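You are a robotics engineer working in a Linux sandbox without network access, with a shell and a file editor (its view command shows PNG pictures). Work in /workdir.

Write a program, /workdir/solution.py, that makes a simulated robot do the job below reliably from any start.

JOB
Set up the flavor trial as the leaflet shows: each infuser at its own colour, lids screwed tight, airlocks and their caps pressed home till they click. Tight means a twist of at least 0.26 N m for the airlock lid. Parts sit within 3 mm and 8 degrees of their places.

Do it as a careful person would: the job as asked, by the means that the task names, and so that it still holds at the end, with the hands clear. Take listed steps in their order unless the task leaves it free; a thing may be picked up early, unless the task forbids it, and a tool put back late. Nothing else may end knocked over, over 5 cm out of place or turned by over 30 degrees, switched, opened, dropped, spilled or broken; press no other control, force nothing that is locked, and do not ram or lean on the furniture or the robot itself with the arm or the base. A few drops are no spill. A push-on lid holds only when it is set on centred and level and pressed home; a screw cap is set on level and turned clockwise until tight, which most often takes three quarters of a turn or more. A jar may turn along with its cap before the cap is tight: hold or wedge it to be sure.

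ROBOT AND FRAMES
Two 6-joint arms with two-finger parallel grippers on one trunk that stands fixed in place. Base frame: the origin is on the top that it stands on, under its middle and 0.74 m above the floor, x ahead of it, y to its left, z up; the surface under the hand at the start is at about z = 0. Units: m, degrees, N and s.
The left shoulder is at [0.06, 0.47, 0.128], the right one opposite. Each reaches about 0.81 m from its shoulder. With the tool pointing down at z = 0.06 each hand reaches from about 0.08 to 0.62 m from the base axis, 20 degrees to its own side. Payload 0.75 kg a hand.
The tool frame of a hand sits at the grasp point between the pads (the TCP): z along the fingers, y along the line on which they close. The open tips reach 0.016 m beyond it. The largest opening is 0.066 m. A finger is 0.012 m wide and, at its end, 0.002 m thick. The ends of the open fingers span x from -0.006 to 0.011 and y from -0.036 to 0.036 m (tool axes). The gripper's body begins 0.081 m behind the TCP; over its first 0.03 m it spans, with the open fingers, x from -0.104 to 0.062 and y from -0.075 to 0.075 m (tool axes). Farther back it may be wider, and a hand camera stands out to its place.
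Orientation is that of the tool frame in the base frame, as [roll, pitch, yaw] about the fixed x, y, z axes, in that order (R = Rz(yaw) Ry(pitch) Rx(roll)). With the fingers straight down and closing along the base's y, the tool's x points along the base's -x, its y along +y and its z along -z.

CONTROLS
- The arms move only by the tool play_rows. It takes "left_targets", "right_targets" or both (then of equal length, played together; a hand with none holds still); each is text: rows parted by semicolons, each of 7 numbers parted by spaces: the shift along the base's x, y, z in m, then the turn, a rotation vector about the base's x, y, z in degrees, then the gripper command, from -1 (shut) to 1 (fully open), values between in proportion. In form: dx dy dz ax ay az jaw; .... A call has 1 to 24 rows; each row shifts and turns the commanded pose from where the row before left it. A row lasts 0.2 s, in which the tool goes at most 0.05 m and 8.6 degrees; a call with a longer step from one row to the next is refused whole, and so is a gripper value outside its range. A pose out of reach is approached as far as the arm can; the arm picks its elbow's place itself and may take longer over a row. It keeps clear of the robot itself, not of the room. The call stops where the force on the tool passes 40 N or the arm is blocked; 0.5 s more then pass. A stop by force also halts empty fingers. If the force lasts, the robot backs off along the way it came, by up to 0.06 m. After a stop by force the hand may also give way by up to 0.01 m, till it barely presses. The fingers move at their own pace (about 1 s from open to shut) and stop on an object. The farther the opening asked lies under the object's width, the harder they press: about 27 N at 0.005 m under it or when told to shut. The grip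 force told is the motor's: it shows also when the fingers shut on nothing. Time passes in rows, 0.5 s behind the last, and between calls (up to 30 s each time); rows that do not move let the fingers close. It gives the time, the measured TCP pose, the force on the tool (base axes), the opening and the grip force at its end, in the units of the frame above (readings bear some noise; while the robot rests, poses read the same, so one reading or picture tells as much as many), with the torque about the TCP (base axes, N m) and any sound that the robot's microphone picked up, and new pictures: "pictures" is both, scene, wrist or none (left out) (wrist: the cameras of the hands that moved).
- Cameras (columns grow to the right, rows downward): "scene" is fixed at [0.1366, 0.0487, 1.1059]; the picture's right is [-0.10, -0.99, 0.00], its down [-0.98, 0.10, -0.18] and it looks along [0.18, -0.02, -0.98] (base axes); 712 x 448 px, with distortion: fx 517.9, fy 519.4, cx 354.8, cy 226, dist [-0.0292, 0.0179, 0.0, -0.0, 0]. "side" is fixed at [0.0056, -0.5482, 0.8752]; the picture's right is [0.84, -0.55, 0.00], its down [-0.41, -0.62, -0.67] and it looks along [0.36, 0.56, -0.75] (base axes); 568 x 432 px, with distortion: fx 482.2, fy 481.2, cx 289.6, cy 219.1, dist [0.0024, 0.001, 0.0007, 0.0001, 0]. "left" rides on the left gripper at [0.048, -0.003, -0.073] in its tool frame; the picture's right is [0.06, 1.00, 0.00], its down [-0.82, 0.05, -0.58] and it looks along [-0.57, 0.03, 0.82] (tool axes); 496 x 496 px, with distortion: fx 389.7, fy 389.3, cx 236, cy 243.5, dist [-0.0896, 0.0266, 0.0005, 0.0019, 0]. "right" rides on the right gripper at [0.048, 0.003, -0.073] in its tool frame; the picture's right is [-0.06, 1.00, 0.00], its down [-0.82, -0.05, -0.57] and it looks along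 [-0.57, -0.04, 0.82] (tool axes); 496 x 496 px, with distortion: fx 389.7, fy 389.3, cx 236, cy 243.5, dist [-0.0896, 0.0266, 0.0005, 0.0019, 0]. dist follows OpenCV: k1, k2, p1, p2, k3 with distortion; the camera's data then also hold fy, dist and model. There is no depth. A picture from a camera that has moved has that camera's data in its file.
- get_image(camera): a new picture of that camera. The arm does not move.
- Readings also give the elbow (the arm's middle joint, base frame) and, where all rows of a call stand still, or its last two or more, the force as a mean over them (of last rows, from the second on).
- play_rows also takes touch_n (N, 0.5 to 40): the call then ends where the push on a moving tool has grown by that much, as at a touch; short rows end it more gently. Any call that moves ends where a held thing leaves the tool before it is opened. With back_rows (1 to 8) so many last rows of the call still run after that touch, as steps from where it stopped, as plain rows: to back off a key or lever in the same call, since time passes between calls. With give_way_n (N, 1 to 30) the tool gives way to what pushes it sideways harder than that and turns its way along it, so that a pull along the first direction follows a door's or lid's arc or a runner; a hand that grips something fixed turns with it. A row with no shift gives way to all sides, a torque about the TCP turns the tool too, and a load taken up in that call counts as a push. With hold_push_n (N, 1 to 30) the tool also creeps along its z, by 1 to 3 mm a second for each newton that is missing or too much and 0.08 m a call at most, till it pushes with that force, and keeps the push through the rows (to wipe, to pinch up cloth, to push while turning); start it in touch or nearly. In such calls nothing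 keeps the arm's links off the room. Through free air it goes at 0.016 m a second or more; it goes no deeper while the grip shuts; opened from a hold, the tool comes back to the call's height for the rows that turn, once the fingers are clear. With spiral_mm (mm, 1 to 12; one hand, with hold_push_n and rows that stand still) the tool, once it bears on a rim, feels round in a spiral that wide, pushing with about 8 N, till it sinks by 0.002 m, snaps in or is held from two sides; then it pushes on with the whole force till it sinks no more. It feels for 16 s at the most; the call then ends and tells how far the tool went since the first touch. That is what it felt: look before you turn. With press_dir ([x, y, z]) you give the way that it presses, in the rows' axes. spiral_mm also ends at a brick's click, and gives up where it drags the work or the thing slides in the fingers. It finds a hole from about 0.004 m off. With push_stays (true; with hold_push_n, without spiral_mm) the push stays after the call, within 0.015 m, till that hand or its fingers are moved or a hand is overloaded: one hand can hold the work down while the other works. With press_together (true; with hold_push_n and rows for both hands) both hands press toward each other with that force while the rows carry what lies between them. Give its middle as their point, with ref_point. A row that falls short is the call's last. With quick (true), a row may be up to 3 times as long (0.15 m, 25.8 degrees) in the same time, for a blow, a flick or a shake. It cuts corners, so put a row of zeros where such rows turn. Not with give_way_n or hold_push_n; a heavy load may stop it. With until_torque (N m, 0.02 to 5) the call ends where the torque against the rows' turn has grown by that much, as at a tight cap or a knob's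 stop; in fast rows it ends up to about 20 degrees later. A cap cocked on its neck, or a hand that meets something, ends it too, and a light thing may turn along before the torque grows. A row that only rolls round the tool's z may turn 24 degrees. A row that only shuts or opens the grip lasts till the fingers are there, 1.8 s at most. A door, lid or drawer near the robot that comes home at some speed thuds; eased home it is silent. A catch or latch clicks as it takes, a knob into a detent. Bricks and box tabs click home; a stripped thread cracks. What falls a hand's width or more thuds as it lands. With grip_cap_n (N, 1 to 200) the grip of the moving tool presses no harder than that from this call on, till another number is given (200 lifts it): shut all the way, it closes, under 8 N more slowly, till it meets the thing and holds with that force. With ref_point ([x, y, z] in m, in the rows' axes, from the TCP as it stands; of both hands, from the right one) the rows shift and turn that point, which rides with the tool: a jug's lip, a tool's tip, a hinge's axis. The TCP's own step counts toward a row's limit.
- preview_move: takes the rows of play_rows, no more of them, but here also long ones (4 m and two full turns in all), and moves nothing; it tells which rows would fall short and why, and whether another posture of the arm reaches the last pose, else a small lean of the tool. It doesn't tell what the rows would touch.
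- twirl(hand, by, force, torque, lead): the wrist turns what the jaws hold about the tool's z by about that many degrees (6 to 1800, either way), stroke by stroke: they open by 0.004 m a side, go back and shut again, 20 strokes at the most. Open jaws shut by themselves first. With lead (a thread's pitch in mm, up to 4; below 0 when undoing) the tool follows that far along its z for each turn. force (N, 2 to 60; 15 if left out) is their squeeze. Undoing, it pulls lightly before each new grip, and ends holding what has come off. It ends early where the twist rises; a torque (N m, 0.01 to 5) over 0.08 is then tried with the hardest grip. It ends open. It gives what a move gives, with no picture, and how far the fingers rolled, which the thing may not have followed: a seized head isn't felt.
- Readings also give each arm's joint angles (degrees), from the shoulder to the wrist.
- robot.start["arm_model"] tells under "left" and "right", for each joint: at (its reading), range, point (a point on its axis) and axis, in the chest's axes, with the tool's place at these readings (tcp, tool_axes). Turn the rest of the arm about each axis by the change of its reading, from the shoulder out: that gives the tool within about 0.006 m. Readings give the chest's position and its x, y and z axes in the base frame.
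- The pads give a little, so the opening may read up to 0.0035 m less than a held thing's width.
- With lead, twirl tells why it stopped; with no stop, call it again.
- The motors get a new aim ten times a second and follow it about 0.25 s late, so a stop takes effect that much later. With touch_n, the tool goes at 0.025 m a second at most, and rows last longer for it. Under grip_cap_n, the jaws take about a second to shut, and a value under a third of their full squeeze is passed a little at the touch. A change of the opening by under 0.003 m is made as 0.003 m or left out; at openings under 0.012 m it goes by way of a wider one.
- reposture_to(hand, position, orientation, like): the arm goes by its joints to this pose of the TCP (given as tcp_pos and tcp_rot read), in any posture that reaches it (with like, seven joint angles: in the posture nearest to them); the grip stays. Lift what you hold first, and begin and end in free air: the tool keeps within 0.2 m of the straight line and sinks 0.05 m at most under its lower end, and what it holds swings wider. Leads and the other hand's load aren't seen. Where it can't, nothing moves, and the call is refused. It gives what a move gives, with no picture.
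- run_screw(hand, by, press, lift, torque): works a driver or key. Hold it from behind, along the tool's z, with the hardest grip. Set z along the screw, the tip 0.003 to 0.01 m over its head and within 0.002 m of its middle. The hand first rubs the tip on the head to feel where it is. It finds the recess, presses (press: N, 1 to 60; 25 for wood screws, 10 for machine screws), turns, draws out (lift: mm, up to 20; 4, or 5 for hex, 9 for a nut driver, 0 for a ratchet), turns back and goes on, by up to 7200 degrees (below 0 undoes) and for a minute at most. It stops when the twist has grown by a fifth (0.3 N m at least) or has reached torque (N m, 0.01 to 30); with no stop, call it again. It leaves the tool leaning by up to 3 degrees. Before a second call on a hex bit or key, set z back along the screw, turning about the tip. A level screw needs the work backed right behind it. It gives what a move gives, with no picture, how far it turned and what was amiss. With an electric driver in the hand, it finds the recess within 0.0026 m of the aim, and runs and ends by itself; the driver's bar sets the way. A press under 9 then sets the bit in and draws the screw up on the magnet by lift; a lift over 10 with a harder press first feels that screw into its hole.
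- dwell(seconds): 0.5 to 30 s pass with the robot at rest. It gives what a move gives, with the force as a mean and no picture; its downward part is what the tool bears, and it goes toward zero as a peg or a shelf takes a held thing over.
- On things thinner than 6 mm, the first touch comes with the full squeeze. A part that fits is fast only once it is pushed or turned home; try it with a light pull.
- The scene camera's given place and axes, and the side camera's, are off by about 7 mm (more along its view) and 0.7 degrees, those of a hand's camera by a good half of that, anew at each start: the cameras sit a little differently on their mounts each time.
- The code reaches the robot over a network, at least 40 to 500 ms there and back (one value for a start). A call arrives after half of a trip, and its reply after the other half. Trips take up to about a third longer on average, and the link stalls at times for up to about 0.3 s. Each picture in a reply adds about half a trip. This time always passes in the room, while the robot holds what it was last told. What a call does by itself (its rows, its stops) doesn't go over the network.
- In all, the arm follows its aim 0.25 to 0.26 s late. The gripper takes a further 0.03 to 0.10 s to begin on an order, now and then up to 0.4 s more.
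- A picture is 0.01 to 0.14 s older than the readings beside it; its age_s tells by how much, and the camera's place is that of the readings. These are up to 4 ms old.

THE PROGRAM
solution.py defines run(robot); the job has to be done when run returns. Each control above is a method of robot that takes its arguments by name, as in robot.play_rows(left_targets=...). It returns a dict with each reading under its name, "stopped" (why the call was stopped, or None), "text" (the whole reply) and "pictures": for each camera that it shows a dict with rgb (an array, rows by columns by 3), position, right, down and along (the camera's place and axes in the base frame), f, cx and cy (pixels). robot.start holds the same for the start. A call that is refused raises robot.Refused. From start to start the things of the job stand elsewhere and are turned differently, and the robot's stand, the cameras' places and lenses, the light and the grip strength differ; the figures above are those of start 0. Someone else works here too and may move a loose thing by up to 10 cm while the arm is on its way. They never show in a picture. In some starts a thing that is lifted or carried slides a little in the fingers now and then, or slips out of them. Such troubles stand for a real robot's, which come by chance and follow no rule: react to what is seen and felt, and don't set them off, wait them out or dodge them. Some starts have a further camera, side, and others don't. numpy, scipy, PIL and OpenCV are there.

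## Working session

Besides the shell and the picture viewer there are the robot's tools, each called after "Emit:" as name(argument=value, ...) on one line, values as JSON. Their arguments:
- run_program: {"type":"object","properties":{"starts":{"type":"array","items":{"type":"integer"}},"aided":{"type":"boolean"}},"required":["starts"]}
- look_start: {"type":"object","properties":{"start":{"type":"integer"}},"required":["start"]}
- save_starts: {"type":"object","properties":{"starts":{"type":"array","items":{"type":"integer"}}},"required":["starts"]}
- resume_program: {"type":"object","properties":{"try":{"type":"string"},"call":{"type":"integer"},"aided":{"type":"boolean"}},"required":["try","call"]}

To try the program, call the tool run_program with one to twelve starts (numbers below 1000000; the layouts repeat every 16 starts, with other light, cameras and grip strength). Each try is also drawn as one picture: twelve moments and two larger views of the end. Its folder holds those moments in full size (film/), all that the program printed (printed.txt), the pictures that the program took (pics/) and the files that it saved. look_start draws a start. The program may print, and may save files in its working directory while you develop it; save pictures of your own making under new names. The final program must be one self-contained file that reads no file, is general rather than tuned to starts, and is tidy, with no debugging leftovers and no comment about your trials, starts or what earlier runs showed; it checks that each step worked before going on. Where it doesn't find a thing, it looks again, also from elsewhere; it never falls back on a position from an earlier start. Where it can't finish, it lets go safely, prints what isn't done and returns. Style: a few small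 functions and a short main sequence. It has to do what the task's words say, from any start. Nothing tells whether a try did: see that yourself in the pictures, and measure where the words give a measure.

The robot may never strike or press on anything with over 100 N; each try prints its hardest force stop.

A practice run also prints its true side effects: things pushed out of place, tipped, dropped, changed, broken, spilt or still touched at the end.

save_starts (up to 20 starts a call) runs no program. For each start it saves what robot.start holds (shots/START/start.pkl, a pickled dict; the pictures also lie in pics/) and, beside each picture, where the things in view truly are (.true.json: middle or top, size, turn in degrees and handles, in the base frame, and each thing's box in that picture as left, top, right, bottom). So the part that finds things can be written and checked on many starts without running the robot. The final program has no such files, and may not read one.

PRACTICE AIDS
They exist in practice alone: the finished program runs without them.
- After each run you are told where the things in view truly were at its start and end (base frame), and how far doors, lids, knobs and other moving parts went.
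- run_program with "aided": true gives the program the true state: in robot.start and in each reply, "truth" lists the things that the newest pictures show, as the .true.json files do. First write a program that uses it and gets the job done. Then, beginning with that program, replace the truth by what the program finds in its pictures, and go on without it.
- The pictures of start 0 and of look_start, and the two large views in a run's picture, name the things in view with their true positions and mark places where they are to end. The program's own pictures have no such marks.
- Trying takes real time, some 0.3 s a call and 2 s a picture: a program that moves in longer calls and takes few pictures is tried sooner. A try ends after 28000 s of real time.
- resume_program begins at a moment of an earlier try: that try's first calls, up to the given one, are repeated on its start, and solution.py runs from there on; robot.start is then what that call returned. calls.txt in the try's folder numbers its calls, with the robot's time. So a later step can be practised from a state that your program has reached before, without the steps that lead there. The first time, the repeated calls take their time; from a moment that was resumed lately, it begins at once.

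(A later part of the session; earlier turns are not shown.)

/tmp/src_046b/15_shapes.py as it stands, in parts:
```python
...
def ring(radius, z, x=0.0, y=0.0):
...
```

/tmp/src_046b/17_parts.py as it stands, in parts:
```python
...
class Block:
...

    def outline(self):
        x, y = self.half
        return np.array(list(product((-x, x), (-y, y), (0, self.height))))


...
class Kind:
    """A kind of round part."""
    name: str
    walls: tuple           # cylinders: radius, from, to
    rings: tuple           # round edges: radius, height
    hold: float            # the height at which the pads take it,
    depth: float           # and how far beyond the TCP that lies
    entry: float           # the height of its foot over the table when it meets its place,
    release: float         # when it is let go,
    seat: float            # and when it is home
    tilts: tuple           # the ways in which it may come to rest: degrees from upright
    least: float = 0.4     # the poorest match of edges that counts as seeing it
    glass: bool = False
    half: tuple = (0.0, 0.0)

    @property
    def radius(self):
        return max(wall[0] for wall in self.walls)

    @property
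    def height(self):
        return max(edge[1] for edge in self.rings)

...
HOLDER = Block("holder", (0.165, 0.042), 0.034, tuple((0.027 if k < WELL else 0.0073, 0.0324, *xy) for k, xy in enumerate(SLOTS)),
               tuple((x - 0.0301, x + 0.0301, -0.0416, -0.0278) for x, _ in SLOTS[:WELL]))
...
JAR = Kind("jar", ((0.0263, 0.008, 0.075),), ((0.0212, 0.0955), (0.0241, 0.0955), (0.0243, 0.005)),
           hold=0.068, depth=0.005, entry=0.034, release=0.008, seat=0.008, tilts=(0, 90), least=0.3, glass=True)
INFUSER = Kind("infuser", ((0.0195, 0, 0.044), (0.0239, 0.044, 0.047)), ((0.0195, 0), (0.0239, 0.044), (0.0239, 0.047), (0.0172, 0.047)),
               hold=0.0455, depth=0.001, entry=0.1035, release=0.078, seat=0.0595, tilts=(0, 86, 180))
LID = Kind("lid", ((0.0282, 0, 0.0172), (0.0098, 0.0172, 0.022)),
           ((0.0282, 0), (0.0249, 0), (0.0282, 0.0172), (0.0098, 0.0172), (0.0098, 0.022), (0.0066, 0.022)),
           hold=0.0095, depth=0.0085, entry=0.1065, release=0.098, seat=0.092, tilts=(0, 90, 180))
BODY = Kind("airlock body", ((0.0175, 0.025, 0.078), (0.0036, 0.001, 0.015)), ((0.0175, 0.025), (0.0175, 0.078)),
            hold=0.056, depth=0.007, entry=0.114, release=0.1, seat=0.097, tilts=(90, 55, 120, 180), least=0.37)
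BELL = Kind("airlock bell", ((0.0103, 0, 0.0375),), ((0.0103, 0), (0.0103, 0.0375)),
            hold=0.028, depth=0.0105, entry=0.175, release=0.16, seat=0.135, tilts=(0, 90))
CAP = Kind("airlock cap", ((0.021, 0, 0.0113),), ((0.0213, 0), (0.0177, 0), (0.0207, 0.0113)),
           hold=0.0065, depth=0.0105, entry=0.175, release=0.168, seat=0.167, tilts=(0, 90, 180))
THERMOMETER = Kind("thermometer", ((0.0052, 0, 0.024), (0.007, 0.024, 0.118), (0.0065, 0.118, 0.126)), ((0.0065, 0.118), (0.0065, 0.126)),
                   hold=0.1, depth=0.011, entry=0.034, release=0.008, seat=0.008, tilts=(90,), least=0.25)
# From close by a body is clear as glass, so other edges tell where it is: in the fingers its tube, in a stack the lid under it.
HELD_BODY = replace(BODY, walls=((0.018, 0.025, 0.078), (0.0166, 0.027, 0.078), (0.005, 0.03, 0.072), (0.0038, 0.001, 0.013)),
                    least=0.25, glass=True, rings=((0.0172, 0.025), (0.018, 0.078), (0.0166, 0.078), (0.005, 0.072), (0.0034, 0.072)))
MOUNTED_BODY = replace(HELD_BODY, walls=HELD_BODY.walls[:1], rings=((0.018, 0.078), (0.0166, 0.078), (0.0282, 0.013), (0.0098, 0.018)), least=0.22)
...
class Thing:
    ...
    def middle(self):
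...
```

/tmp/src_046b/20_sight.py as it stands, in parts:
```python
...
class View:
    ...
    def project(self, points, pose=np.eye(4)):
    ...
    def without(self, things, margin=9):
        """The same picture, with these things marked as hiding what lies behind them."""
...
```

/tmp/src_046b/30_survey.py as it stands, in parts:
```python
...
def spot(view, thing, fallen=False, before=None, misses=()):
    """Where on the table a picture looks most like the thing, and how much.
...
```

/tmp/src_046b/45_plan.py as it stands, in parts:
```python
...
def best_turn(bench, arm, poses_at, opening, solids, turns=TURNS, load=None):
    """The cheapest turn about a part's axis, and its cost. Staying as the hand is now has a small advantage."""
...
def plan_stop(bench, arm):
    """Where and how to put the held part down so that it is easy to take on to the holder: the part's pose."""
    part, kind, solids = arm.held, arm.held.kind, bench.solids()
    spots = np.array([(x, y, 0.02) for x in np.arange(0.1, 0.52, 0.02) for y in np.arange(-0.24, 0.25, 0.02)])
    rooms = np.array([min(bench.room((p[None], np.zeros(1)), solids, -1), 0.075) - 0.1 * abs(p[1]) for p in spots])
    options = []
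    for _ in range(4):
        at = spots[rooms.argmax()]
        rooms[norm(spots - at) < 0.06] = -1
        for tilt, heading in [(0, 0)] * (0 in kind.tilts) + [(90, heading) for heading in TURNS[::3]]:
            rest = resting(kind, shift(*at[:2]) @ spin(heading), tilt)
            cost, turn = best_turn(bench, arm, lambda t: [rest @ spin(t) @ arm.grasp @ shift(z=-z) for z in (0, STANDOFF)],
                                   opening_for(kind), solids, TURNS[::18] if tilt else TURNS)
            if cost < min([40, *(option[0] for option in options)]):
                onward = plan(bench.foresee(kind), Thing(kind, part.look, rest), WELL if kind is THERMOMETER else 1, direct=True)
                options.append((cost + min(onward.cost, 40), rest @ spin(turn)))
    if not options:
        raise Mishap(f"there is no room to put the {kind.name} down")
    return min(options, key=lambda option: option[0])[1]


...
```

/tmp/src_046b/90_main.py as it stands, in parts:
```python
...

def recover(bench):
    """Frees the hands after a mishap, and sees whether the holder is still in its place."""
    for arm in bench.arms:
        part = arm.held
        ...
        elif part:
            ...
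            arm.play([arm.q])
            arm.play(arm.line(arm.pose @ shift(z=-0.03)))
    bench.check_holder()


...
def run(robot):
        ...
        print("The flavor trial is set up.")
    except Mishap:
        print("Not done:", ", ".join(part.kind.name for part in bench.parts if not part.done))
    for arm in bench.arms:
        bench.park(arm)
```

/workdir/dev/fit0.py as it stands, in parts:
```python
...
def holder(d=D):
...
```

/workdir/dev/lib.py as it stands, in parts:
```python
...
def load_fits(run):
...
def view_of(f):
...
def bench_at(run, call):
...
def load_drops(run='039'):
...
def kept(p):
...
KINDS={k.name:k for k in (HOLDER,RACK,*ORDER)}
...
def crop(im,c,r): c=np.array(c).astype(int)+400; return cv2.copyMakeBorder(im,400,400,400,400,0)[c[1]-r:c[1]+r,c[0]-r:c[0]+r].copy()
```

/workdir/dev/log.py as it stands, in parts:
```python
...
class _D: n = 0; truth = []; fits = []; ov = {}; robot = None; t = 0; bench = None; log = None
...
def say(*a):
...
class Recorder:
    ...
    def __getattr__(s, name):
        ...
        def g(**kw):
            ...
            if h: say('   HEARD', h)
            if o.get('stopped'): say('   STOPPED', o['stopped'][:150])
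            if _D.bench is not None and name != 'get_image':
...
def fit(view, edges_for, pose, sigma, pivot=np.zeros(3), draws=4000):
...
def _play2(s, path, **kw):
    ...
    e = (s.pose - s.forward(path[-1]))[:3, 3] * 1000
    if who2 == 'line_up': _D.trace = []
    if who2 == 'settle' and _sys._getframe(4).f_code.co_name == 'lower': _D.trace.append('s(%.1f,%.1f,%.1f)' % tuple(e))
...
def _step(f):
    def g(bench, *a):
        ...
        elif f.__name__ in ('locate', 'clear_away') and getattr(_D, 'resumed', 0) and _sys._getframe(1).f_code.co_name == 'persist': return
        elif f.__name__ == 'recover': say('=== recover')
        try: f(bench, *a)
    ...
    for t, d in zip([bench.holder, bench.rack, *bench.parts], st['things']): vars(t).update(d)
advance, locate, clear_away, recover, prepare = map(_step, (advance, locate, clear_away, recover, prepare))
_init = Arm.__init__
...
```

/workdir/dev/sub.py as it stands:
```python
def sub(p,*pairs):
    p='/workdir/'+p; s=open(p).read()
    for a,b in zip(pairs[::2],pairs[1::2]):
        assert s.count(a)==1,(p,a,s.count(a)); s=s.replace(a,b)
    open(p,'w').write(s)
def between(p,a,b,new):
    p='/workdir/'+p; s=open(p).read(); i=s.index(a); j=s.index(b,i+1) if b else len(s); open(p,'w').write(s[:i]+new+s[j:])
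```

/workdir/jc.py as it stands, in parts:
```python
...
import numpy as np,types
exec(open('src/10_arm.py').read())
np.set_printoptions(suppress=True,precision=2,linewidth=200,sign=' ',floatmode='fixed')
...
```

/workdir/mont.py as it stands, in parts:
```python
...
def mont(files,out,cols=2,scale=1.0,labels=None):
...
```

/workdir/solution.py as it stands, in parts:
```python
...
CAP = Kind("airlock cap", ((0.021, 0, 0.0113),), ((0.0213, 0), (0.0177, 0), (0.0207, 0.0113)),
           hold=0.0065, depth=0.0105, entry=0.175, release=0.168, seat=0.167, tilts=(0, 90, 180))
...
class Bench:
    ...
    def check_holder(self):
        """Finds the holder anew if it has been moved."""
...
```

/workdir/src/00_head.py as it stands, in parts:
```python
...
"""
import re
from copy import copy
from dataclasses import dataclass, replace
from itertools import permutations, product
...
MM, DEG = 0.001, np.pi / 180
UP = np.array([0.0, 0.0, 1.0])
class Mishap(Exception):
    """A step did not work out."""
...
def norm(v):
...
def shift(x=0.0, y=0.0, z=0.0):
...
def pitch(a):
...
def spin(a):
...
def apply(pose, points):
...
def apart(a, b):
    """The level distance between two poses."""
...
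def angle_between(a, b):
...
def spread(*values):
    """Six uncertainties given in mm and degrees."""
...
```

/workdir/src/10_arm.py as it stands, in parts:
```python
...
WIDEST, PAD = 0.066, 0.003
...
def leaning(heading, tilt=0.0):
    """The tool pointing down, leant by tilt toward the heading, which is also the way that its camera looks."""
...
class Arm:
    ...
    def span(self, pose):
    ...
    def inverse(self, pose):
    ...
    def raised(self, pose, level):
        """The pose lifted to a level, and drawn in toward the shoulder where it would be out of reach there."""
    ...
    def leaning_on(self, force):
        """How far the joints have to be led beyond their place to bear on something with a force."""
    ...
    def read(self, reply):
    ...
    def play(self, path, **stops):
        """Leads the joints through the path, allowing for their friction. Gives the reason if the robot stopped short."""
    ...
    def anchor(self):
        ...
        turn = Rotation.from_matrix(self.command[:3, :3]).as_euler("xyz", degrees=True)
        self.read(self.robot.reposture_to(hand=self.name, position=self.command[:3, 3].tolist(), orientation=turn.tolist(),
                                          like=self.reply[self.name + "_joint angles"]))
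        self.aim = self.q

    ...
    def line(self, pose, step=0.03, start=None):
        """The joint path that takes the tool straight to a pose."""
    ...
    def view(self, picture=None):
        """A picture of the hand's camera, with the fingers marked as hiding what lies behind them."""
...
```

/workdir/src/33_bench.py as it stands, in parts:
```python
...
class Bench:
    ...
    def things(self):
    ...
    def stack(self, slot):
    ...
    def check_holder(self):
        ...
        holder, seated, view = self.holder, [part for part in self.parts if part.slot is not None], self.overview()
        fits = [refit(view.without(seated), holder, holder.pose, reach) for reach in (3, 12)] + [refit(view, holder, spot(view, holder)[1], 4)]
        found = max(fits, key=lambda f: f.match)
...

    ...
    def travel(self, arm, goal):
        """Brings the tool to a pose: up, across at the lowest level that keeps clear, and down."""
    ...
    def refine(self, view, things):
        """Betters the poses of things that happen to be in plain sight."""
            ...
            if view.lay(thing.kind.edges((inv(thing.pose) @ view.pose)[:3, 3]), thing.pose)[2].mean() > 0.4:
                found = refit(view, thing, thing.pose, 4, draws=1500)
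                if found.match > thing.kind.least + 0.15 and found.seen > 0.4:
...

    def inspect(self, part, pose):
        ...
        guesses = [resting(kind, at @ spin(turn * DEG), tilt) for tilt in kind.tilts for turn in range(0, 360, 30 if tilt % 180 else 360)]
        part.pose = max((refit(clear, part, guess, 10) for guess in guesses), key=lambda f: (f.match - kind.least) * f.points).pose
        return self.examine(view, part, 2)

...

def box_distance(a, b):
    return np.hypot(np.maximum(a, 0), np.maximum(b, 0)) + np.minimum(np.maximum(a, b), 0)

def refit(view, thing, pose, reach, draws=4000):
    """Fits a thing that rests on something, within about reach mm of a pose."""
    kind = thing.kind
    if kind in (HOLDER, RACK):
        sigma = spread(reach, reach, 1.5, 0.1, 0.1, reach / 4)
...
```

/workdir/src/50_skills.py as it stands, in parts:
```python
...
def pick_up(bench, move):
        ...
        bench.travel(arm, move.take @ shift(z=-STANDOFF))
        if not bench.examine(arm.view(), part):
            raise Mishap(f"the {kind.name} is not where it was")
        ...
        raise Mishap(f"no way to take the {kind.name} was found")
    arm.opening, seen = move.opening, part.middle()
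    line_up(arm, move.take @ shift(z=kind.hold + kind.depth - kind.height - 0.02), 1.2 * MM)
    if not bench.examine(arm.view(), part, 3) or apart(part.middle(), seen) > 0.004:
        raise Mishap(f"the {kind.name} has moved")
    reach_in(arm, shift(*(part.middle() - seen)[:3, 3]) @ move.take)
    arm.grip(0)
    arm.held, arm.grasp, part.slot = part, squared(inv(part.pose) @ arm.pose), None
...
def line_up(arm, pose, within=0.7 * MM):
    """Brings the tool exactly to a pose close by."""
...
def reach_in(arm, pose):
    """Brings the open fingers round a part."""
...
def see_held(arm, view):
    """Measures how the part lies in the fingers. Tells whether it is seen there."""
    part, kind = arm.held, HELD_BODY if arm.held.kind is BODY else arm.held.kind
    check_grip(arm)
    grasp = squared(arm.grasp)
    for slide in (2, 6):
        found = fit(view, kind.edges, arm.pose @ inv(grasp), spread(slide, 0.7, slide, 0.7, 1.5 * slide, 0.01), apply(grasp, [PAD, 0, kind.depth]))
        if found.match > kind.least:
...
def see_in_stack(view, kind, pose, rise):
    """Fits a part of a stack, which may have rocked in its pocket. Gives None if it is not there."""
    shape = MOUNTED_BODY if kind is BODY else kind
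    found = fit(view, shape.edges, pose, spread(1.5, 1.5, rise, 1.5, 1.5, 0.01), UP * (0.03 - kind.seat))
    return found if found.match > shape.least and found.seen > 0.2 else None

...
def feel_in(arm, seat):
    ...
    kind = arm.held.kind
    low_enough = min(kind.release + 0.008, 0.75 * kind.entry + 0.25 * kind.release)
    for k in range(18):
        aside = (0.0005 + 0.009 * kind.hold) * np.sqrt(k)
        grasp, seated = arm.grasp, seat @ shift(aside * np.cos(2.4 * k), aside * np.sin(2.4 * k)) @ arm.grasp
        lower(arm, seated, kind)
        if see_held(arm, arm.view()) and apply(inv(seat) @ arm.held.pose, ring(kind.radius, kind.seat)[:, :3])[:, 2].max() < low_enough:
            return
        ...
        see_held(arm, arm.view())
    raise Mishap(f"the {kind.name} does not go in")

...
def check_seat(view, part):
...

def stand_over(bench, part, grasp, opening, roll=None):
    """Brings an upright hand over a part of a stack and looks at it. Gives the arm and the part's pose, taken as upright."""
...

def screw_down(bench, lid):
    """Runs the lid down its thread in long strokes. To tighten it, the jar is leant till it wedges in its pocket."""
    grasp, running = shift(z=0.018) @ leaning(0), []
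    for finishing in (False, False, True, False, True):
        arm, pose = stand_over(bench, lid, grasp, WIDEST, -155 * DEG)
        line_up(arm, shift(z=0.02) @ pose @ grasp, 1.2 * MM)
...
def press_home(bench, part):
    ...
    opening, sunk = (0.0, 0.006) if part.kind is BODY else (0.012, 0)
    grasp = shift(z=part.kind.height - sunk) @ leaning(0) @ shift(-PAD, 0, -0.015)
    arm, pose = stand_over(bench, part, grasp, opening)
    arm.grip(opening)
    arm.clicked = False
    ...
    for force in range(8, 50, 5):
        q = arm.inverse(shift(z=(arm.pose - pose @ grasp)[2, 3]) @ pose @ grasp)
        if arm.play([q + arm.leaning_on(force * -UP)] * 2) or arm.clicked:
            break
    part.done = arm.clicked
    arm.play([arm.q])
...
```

```bash
cd /workdir && cat > /tmp/e3.py <<'E'
exec(open('/workdir/dev/sub.py').read())
sub('src/17_parts.py',
'''    release: float         # when it is let go,
''','''    inside: float          # when it is surely in,
    release: float         # when it is let go,
''',
'''    glass: bool = False
    half:''','''    glass: bool = False
    stem: float = 0.0      # the length of a thin end under it
    half:''',
'''    def outline(self):
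        rings = [''','''    def turned_over(self, pose):
        return pose @ shift(z=self.stem + self.height) @ pitch(np.pi)

    def outline(self):
        rings = [''',
'entry=0.034, release=0.008, seat=0.008, tilts=(0, 90)','entry=0.034, inside=0.02, release=0.008, seat=0.008, tilts=(0, 90)',
'entry=0.1035, release','entry=0.1035, inside=0.086, release',
'entry=0.1065, release','entry=0.1065, inside=0.1043, release',
'entry=0.114, release','entry=0.114, inside=0.106, release',
'entry=0.175, release=0.16,','entry=0.175, inside=0.167, release=0.16,',
'entry=0.175, release=0.168,','entry=0.175, inside=0.173, release=0.168,',
'entry=0.034, release=0.008, seat=0.008, tilts=(90,)','entry=0.034, inside=0.02, release=0.008, seat=0.008, tilts=(90,)',
'least=0.37)','least=0.37, stem=0.025)')
between('src/17_parts.py','# From close by a body','ORDER =','''# From close by a body is clear as glass, so other edges tell where it is: on the table its collar, in the fingers its tube,
# in a stack the lid under it.
CUP = replace(BODY, walls=((0.018, 0.025, 0.078),), rings=((0.018, 0.078), (0.0166, 0.078)), least=0.14, glass=True)
CLOSE_UP = {BODY: replace(BODY, walls=(*CUP.walls, (0.0048, 0.002, 0.015), (0.0074, 0.019, 0.023)),
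                          rings=(*CUP.rings, (0.0178, 0.025), (0.0075, 0.0163)), least=0.28)}
IN_HAND = {BODY: replace(CUP, walls=(*CUP.walls, (0.0166, 0.027, 0.078), (0.005, 0.03, 0.072), (0.0038, 0.001, 0.013)),
                         rings=(*CUP.rings, (0.0172, 0.025), (0.005, 0.072), (0.0034, 0.072)), least=0.25)}
IN_STACK = {BODY: replace(CUP, rings=(*CUP.rings, (0.0282, 0.013), (0.0098, 0.018)), least=0.22)}
''')
sub('src/33_bench.py',
'''[refit(view.without(seated), holder, holder.pose, reach) for reach in (3, 12)] + [refit(view, holder, spot(view, holder)[1], 4)]''',
'''[refit(view.without(seated), HOLDER, holder.pose, reach) for reach in (3, 12)] + [refit(view, HOLDER, spot(view, holder)[1], 4)]''',
'refit(view, thing, thing.pose, 4, draws=1500)','refit(view, thing.kind, thing.pose, 4, draws=1500)')
between('src/33_bench.py','''        part.pose = max((refit(clear''','def box_distance','''        best = max((refit(clear, kind, guess, 10) for guess in guesses), key=lambda f: (f.match - kind.least) * f.points)
        return self.accept(view, part, refit(view, kind, best.pose, 2), kind.least)

    def examine(self, view, part, reach, either_way=False):
        """Measures a loose part from close by. Tells whether it is there."""
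        shape = CLOSE_UP.get(part.kind, part.kind)
        found = refit(view, shape, part.pose, reach)
        if either_way and (other := refit(view, shape, shape.turned_over(found.pose), reach)).match > found.match + 0.04:
            found = other
        return self.accept(view, part, found, shape.least)

    def accept(self, view, part, found, least):
        """Takes a fit as the part's pose if it is good enough, and measures the neighbours too."""
        if found.match < least or found.seen < 0.4:
            self.misses.append((part.kind, part.middle()))
            part.pose = None
            return False
        part.pose = found.pose
        loose = [thing for thing in self.things() if thing not in (part, self.holder) and thing.slot is None]
        self.refine(view.without([part]), [thing for thing in loose if apart(thing.middle(), part.middle()) < 0.09 + thing.kind.half[0]])
        return True


''')
sub('src/33_bench.py','''def refit(view, thing, pose, reach, draws=4000):
    """Fits a thing that rests on something, within about reach mm of a pose."""
    kind = thing.kind
''','''def refit(view, kind, pose, reach, draws=4000):
    """Fits a thing that rests on something, within about reach mm of a pose."""
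''')
sub('src/50_skills.py',
'bench.examine(arm.view(), part):','bench.examine(arm.view(), part, 8):',
'''    arm.opening, seen = move.opening, part.middle()
    line_up(arm, move.take @ shift(z=kind.hold + kind.depth - kind.height - 0.02), 1.2 * MM)
    if not bench.examine(arm.view(), part, 3) or apart(part.middle(), seen) > 0.004:
        raise Mishap(f"the {kind.name} has moved")
    reach_in(arm, shift(*(part.middle() - seen)[:3, 3]) @ move.take)
''','''    arm.opening, seen, short = move.opening, part.middle(), shift(z=kind.hold + kind.depth - kind.height - 0.02)
    line_up(arm, move.take @ short, 1.2 * MM)
    if not bench.examine(arm.view(), part, 3, either_way=True) or angle_between(part.pose, seen) > 12 * DEG:
        raise Mishap(f"the {kind.name} does not lie as it seemed")
    take = shift(*(part.middle() - seen)[:3, 3]) @ move.take
    if apart(take, move.take) > 0.003:
        line_up(arm, take @ short, 1.2 * MM)
    reach_in(arm, take)
''',
'part, kind = arm.held, HELD_BODY if arm.held.kind is BODY else arm.held.kind','part, kind = arm.held, IN_HAND.get(arm.held.kind, arm.held.kind)',
'spread(slide, 0.7, slide, 0.7, 1.5 * slide, 0.01)','spread(slide, 0.7, slide, 0.7, 6 + slide / 2, 0.01)',
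'''    shape = MOUNTED_BODY if kind is BODY else kind
    found = fit(view, shape.edges, pose, spread(1.5, 1.5, rise, 1.5, 1.5, 0.01), UP * (0.03 - kind.seat))
''','''    shape = IN_STACK.get(kind, kind)
    found = fit(view, shape.edges, pose, spread(1.5, 1.5, rise, 1.5, 1.5, 0.01), UP * (0.03 - kind.seat))
    if kind is BODY and fit(view, CUP.edges, found.pose, spread(0.3, 0.3, 1.2, 0.5, 0.5, 0.01), draws=300).match < CUP.least:
        return None
''',
'''    low_enough = min(kind.release + 0.008, 0.75 * kind.entry + 0.25 * kind.release)
''','',
'* np.sqrt(k)','* k**0.6',
'''ring(kind.radius, kind.seat)[:, :3])[:, 2].max() < low_enough:''','''ring(2 * kind.radius, kind.seat)[:, :3])[:, 2].max() < kind.inside:''',
'''    raise Mishap(f"the {kind.name} does not go in")''','''    arm.bumps.append(arm.pose)
    raise Mishap(f"the {kind.name} does not go in")''')
between('src/50_skills.py','def stand_over(','def screw_down(','''def stand_over(bench, part, grasps, opening, roll=None):
    """Brings a hand over a part of a stack and looks at it. Gives the arm, the easiest grasp and the part's pose, taken as upright."""
    solids, place, options = bench.solids(bench.stack(part.slot)), bench.place(part.kind, part.slot), []
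    for arm, grasp in product(bench.arms, grasps):
        cost, turn = best_turn(bench, arm, lambda t: [place @ spin(t) @ grasp], opening, solids)
        if turn is not None:
            options.append((cost + 10 * arm.span(place @ spin(turn) @ grasp) + 100 * (1 + grasp[2, 2]), turn, arm, grasp))
    if not options:
        raise Mishap(f"the {part.kind.name} is out of reach")
    _, turn, arm, grasp = min(options, key=lambda option: option[0])
    if roll is not None:
        turn += arm.sign * arm.inverse(place @ spin(turn) @ grasp)[5] - roll
    arm.opening = max(opening, 0.05)
    bench.travel(arm, arm.raised(place @ spin(turn) @ grasp, place[2, 3] + part.kind.height + 0.04))
    part.pose = place
    check_seat(arm.view(), part)
    return arm, grasp, shift(*apply(part.pose, UP * grasp[2, 3])) @ shift(z=-grasp[2, 3]) @ spin(turn)


''')
sub('src/50_skills.py',
'''    grasp, running = shift(z=0.018) @ leaning(0), []
    for finishing in (False, False, True, False, True):
        arm, pose = stand_over(bench, lid, grasp, WIDEST, -155 * DEG)''','''    running = []
    for finishing in (False, False, True, False, True):
        arm, grasp, pose = stand_over(bench, lid, [shift(z=0.018) @ leaning(0)], WIDEST, -155 * DEG)''',
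'''    grasp = shift(z=part.kind.height - sunk) @ leaning(0) @ shift(-PAD, 0, -0.015)
    arm, pose = stand_over(bench, part, grasp, opening)
''','''    tips = [shift(z=part.kind.height - sunk) @ leaning(0, tilt * DEG) @ shift(-PAD, 0, -0.015) for tilt in (0, -8, 8)]
    arm, grasp, pose = stand_over(bench, part, tips, opening)
''',
'''        q = arm.inverse(shift(z=(arm.pose - pose @ grasp)[2, 3]) @ pose @ grasp)
        if arm.play([q + arm.leaning_on(force * -UP)] * 2) or arm.clicked:
            break
''','''        rise = (arm.pose - pose @ grasp)[2, 3]
        if rise < -0.006 or arm.play([arm.inverse(shift(z=rise) @ pose @ grasp) + arm.leaning_on(force * -UP)] * 2) or arm.clicked:
            break
''')
sub('src/45_plan.py','options.append((cost + min(onward.cost, 40), rest @ spin(turn)))','options.append((cost + min(onward.cost, 40) + 5 * (tilt > 0 in kind.tilts), rest @ spin(turn)))')
sub('src/45_plan.py','5 * (tilt > 0 in kind.tilts)','5 * (tilt > min(kind.tilts))')
E
python3 /tmp/e3.py; grep -n "HELD_BODY\|MOUNTED_BODY" src/*.py dev/log.py; grep -h "press " runs/046_*/dev.txt | awk '{print $3,$4,$5,$6,$7}' | tr -d '[]' | awk '$1!="None"{print $4}' | sort -n | head -5
```

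```text
-55.5
-55.4
-55.4
-55.1
-55.1
```

```bash
cd /workdir && for s in 65 67 68 69 71 72 77 78 79; do grep -h "   press [0-9]" runs/046_start$s/dev.txt; done | sed 's/.*press \([0-9]*\) \[\([^]]*\)\].*/\2/' | awk '{print $3}' | sort -n | awk '{a[NR]=$1} END{print NR, a[1],a[2],a[3],a[4],a[int(NR/10)],a[int(NR/2)]}'; cat > /tmp/t.py <<'E'
exec(open('/workdir/dev/lib.py').read())
A={}
for d in sorted(glob.glob('runs/046_*')):
    F=[f for f in load_fits(d[5:]) if f['who']=='see_held' and f['kind']!='airlock body' and f['sigma'][0]<.003 and f['truth'] and f['match']>.3]
    for f in F[::3]:
        v=view_of(f); k=KINDS[f['kind']]; o=[]
        for p in (3,7):
            r=fit(v,k.edges,f['prior'],spread(2,.7,2,.7,p,.01),f['pivot']); o+=[r.match*100,np.degrees(np.arccos(r.pose[2,2])),*r.pose[:3,3]*1000]
        if f['truth']['tilt']<30: A.setdefault(k.name,[]).append(o+[f['truth']['tilt']])
for k,O in A.items():
    O=np.array(O); print(k,len(O),'match',O[:,[0,5]].mean(0),'tilt err',np.abs(O[:,[1,6]]-O[:,-1:]).mean(0),np.abs(O[:,[1,6]]-O[:,-1:]).max(0),'foot diff',np.sort(norm(O[:,2:5]-O[:,7:10]))[-3:])
E
timeout 550 python3 /tmp/t.py
```

```text
164 -3.5 -2.6 -2.4 -2.1 -1.4 0.1
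jar 28 match [46.  45.7] tilt err [0.9 0.9] [3.7 3.7] foot diff [1.6 1.9 2.3]
infuser 20 match [71.1 71.2] tilt err [0.7 0.7] [1.2 1.4] foot diff [0.2 0.6 1.6]
lid 37 match [60.6 60.6] tilt err [0.4 0.4] [1.3 1.3] foot diff [0.1 0.1 0.2]
airlock bell 15 match [73.6 73.3] tilt err [0.7 1.5] [ 2.8 12.4] foot diff [0.2 1.7 9.1]
airlock cap 9 match [69.8 69.5] tilt err [1.8 2.1] [3.7 4. ] foot diff [0.1 0.2 0.9]
thermometer 3 match [64.2 62. ] tilt err [1.5 1.5] [2.1 1.7] foot diff [0.1 1.1 3.6]
```

```bash
cd /workdir && cat > /tmp/e4.py <<'E'
exec(open('/workdir/dev/sub.py').read())
sub('src/50_skills.py','''    for slide in (2, 6):
        found = fit(view, kind.edges, arm.pose @ inv(grasp), spread(slide, 0.7, slide, 0.7, 6 + slide / 2, 0.01), apply''',
'''    for slide, swivel in ((2, 7 if part.kind is BODY else 3), (6, 9)):
        found = fit(view, kind.edges, arm.pose @ inv(grasp), spread(slide, 0.7, slide, 0.7, swivel, 0.01), apply''')
E
python3 /tmp/e4.py; cat dev/t37.py | head -50; cat dev/x4.py
```

```text
exec(open('/workdir/dev/lib.py').read())
D=load_drops(); ims=[];L=[]
for i in map(int,sys.argv[1].split(',')):
    d=D[i]; k=KINDS[d['kind']]; c=np.array(d['truth']['centre']); v=kept(d['close']); at=shift(*c[:2]+[.005,-.004]); part=Thing(k,'')
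    f=max((refit(v,part,resting(k,at@spin(a*DEG),tilt),7,2000) for tilt in k.tilts for a in range(0,360,30 if tilt%180 else 360)),key=lambda f:(f.match-k.least)*f.points)
    im=draw(v,k.edges,f.pose); cv2.circle(im,tuple(v.project(np.array([[0,0,k.height]]),f.pose)[0].astype(int)),4,(0,0,255),-1)
    ims.append(crop(im,v.project(c[None])[0],125)[::-1,::-1].copy()); L.append('%d %s'%(i,k.name))
mont(ims,'v/a.png',cols=4,scale=1.4,labels=L)

def run(robot):
    robot = Recorder(robot); bench = Bench(robot); prepare(bench); bench.find_thermometer()
    s = int(_os.getcwd().split('start')[-1]); rng = np.random.default_rng(s); out = []
    for part in bench.parts:
        if part.kind is BODY: bench.inspect(part)
    def keep(v): return dict(v.picture, rgb=cv2.imencode('.png', v.rgb)[1], cam=v.pose, open=cv2.imencode('.png', v.open)[1])
    first = keep(bench.overview()); used = []
    try:
      for k, kind in enumerate([JAR, INFUSER, BELL, CAP, LID, THERMOMETER, JAR, INFUSER, BELL, LID]):
        def listed(p): t = _true(kind.name, p.middle()[:3, 3]); return t is not None and norm(np.array(t['centre']) - p.middle()[:3, 3]) < .02
        bench.overview()
        c = [p for p in bench.parts if p.kind is kind and p not in used and p.pose is not None and listed(p)]
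        if not c: continue
        try:
            move = min((plan(bench, p, WELL if kind is THERMOMETER else None) for p in c), key=lambda m: m.cost); part = move.part; used.append(part)
            at = part.middle()[:3, 3]; T0 = [t for t in _D.truth if kind.name.split()[-1] in t['name'] and 'holder' not in t['name']]; t0 = _true(kind.name, at)
            arm = pick_up(bench, move).arm
            h = rng.uniform(.03, .13); flip = s % 2 and kind is not THERMOMETER
            if flip or kind is THERMOMETER:
                spot_ = plan_stop(bench, arm); p = spot_[:3, 3]; hd = bearing(p - arm.shoulder)
                tl = 85 * DEG if flip else 0
                goal = shift(p[0], p[1], .1 if flip else .13) @ leaning(hd, tl)
                bench.travel(arm, shift(z=.08) @ goal); arm.go(arm.line(goal)); h = goal[2, 3]
            else: arm.go(arm.line(shift(z=h) @ arm.pose))
            here = arm.pose[:3, 3]; arm.held = None; arm.grip(WIDEST); arm.play([arm.aim] * 8)
            ov = bench.overview(); T1 = [t for t in _D.truth if kind.name.split()[-1] in t['name'] and 'holder' not in t['name']]
            new = [t for t in T1 if all(norm(np.array(t['centre']) - u['centre']) > .004 for u in T0 if u is not t0)]
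            t = min(new, key=lambda t: norm(np.array(t['centre']) - here), default=None)
            say('DROP', kind.name, 'flip' if flip else 'up', 'h %.0f' % (h * 1000), 'lost' if t is None else 'went %.0f tilt %s z %.0f' % (1000 * norm((np.array(t['centre']) - here)[:2]), t['tilt'], t['centre'][2] * 1000))
            if t is None: part.pose = None; continue
            part.pose = None; known = [(x.kind.name, x.look, x.pose) for x in bench.things()]
            part.pose = shift(*t['centre'][:2])
            g = bench.glance(np.array([*t['centre'][:2], .01]) + [*rng.uniform(-.006, .006, 2), 0], .22)
            out.append(dict(kind=kind.name, look=part.look, truth=_true(kind.name, np.array(t['centre'])), t_ov=t, first=first, ov=keep(ov), close=keep(g), known=known, here=here))
            _pk.dump(out, open('drops.pkl', 'wb'))
        except (Mishap, robot.Refused) as m:
            say('!!!', m)
            for a in bench.arms: a.held = None; a.grip(WIDEST)
    except Exception: say(_tb.format_exc())
    _pk.dump(_D.fits, open('fits.pkl', 'wb'))
```

```bash
cd /workdir && cat > /tmp/t.py <<'E'
exec(open('/workdir/dev/lib.py').read())
D=load_drops(); ims=[];L=[]
for i,d in enumerate(D):
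    if d['kind'] in ('airlock bell','jar') and d['truth']['tilt']>20:
        v=kept(d['close']); c=np.array(d['truth']['centre']); r=70 if d['kind']!='jar' else 130
        ims.append(cv2.resize(crop(v.rgb[...,::-1],v.project(c[None])[0],r)[::-1,::-1],(280,280),interpolation=cv2.INTER_CUBIC)); L.append('%d t%s y%s'%(i,d['truth']['tilt'],d['truth']['yaw']))
print(D[0]['truth'],len(D),[(k,[d['truth']['tilt'] for d in D if d['kind']==k]) for k in KINDS])
mont(ims,'v/a.png',cols=5,scale=1,labels=L)
E
timeout 200 python3 /tmp/t.py
```

```text
{'name': 'trial jar', 'centre': [0.382, 0.419, 0.048], 'size': [0.053, 0.053, 0.095], 'yaw': -169.0, 'tilt': 0, 'foot_top_z': [0.0, 0.095]} 32 [('holder', []), ('rack', []), ('jar', [0, 0, 90, 0, 90, 90, 0]), ('infuser', [0, 0, 0, 0, 86]), ('lid', [137, 0, 0, 0, 180, 0]), ('airlock body', []), ('airlock bell', [89, 0, 89, 0, 0, 0, 89]), ('airlock cap', [0, 180, 0, 0]), ('thermometer', [0, 90, 90])]
```

View /workdir/v/a.png

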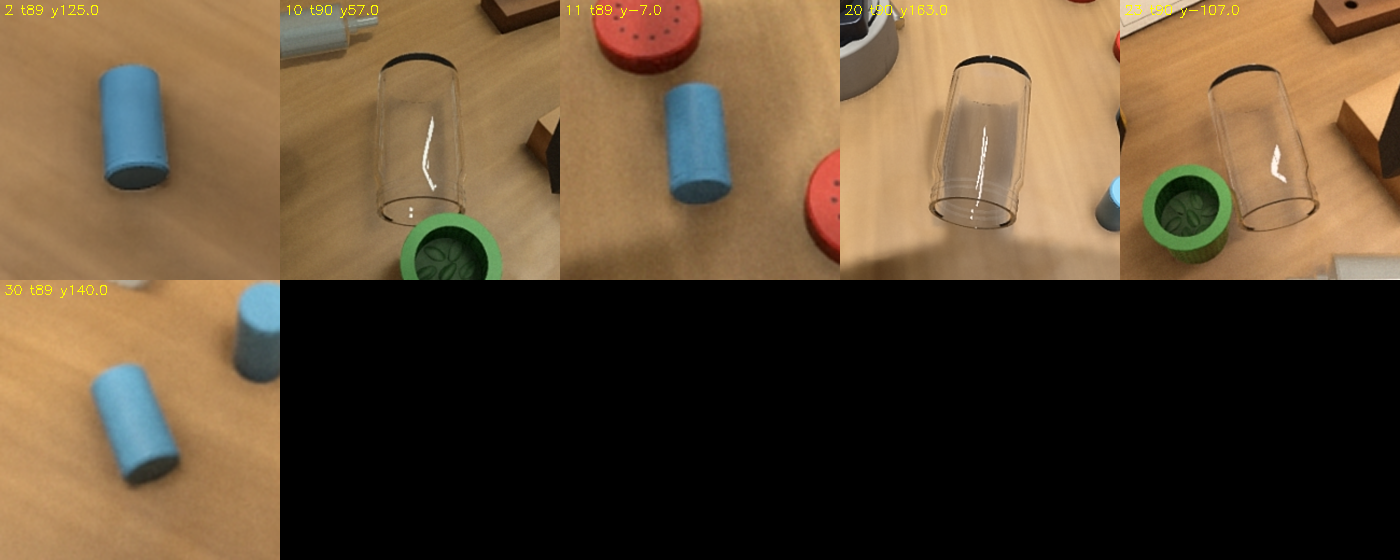

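```bash
cd /workdir && cat > /tmp/e5.py <<'E'
exec(open('/workdir/dev/sub.py').read())
sub('src/00_head.py','import re\n','import re\nfrom contextlib import suppress\n')
sub('src/10_arm.py','''        self.read(self.robot.reposture_to(hand=self.name, position=self.command[:3, 3].tolist(), orientation=turn.tolist(),
                                          like=self.reply[self.name + "_joint angles"]))
''','''        with suppress(self.robot.Refused):
            self.read(self.robot.reposture_to(hand=self.name, position=self.command[:3, 3].tolist(), orientation=turn.tolist(),
                                              like=self.reply[self.name + "_joint angles"]))
''')
sub('src/90_main.py','''    except Mishap:
        print("Not done:"''','''    except Mishap:
        with suppress(Mishap, robot.Refused):
            free_hands(bench)
        print("Not done:"''',
'''def recover(bench):
    """Frees the hands after a mishap, and sees whether the holder is still in its place."""
''','''def free_hands(bench):
    """Puts down what the hands hold after a mishap, and draws them back."""
''','''            arm.play(arm.line(arm.pose @ shift(z=-0.03)))
    bench.check_holder()
''','''            arm.play(arm.line(arm.pose @ shift(z=-0.03)))
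''','''                recover(bench)
''','''                free_hands(bench)
                bench.check_holder()
''')
sub('dev/log.py',"elif f.__name__ == 'recover'","elif f.__name__ == 'free_hands'",
"advance, locate, clear_away, recover, prepare = map(_step, (advance, locate, clear_away, recover, prepare))","advance, locate, clear_away, free_hands, prepare = map(_step, (advance, locate, clear_away, free_hands, prepare))",
"            if o.get('stopped'): say(","""            u = [l for l in o['text'].splitlines() if not re.match(r'(t|left_.*|right_.*|chest.*|heard.*|stopped.*|truth.*):', l)]
            if u and name == 'play_rows' and not o.get('stopped') and u != getattr(_D, 'u', None): say('   TEXT', str(u)[:250]); _D.u = u
            if o.get('stopped'): say(""",
"    if who2 == 'line_up': _D.trace = []","    if r == 'fell short': say('   FELL SHORT', who2, e)\n    if who2 == 'line_up': _D.trace = []")
E
python3 /tmp/e5.py; cat dev/cfg.json; ./build.sh dev/log.py; python3 -c "import ast;ast.parse(open('solution.py').read())"; python3 -m pyflakes solution.py 2>/dev/null | head; cat > /tmp/t.py <<'E'
exec(open('/workdir/dev/lib.py').read())
import os
for run in ('046_start68','046_start77'):
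    d=glob.glob('runs/'+run)[0]; call=max(int(f[:-4]) for f in os.listdir(d+'/st')); b=bench_at(run,call)
    for slot in range(3):
      for kind,op,sunk in ((BODY,0,.006),(CAP,.012,0)):
        place=b.place(kind,slot); s=''
        for arm in b.arms:
          for tilt in (0,-8,8):
            g=shift(z=kind.height-sunk)@leaning(0,tilt*DEG)@shift(-PAD,0,-.015); c,t=best_turn(b,arm,lambda t:[place@spin(t)@g],op,b.solids(b.stack(slot)))
            s+=' %.1f'%(c+10*arm.span(place@spin(t)@g)+100*(1+g[2,2]) if t is not None else np.inf)
        print(run,slot,kind.name,s)
E
timeout 200 python3 /tmp/t.py
```

```text
{"mishaps":10}
1560 solution.py
046_start68 0 airlock body  5.7 6.9 6.4 inf inf inf
046_start68 0 airlock cap  5.8 7.0 6.5 inf inf inf
046_start68 1 airlock body  6.4 7.5 7.1 inf inf inf
046_start68 1 airlock cap  6.4 7.5 7.1 inf inf inf
046_start68 2 airlock body  inf 23.2 inf 32.1 8.2 8.3
046_start68 2 airlock cap  inf inf inf inf 8.6 8.8
046_start77 0 airlock body  6.1 7.3 6.8 inf inf inf
046_start77 0 airlock cap  6.2 7.4 6.9 inf inf inf
046_start77 1 airlock body  10.1 7.7 7.7 inf 27.3 inf
046_start77 1 airlock cap  17.6 7.9 8.0 inf inf inf
046_start77 2 airlock body  inf inf inf 6.2 7.5 7.1
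046_start77 2 airlock cap  inf inf inf 6.3 7.5 7.2
```

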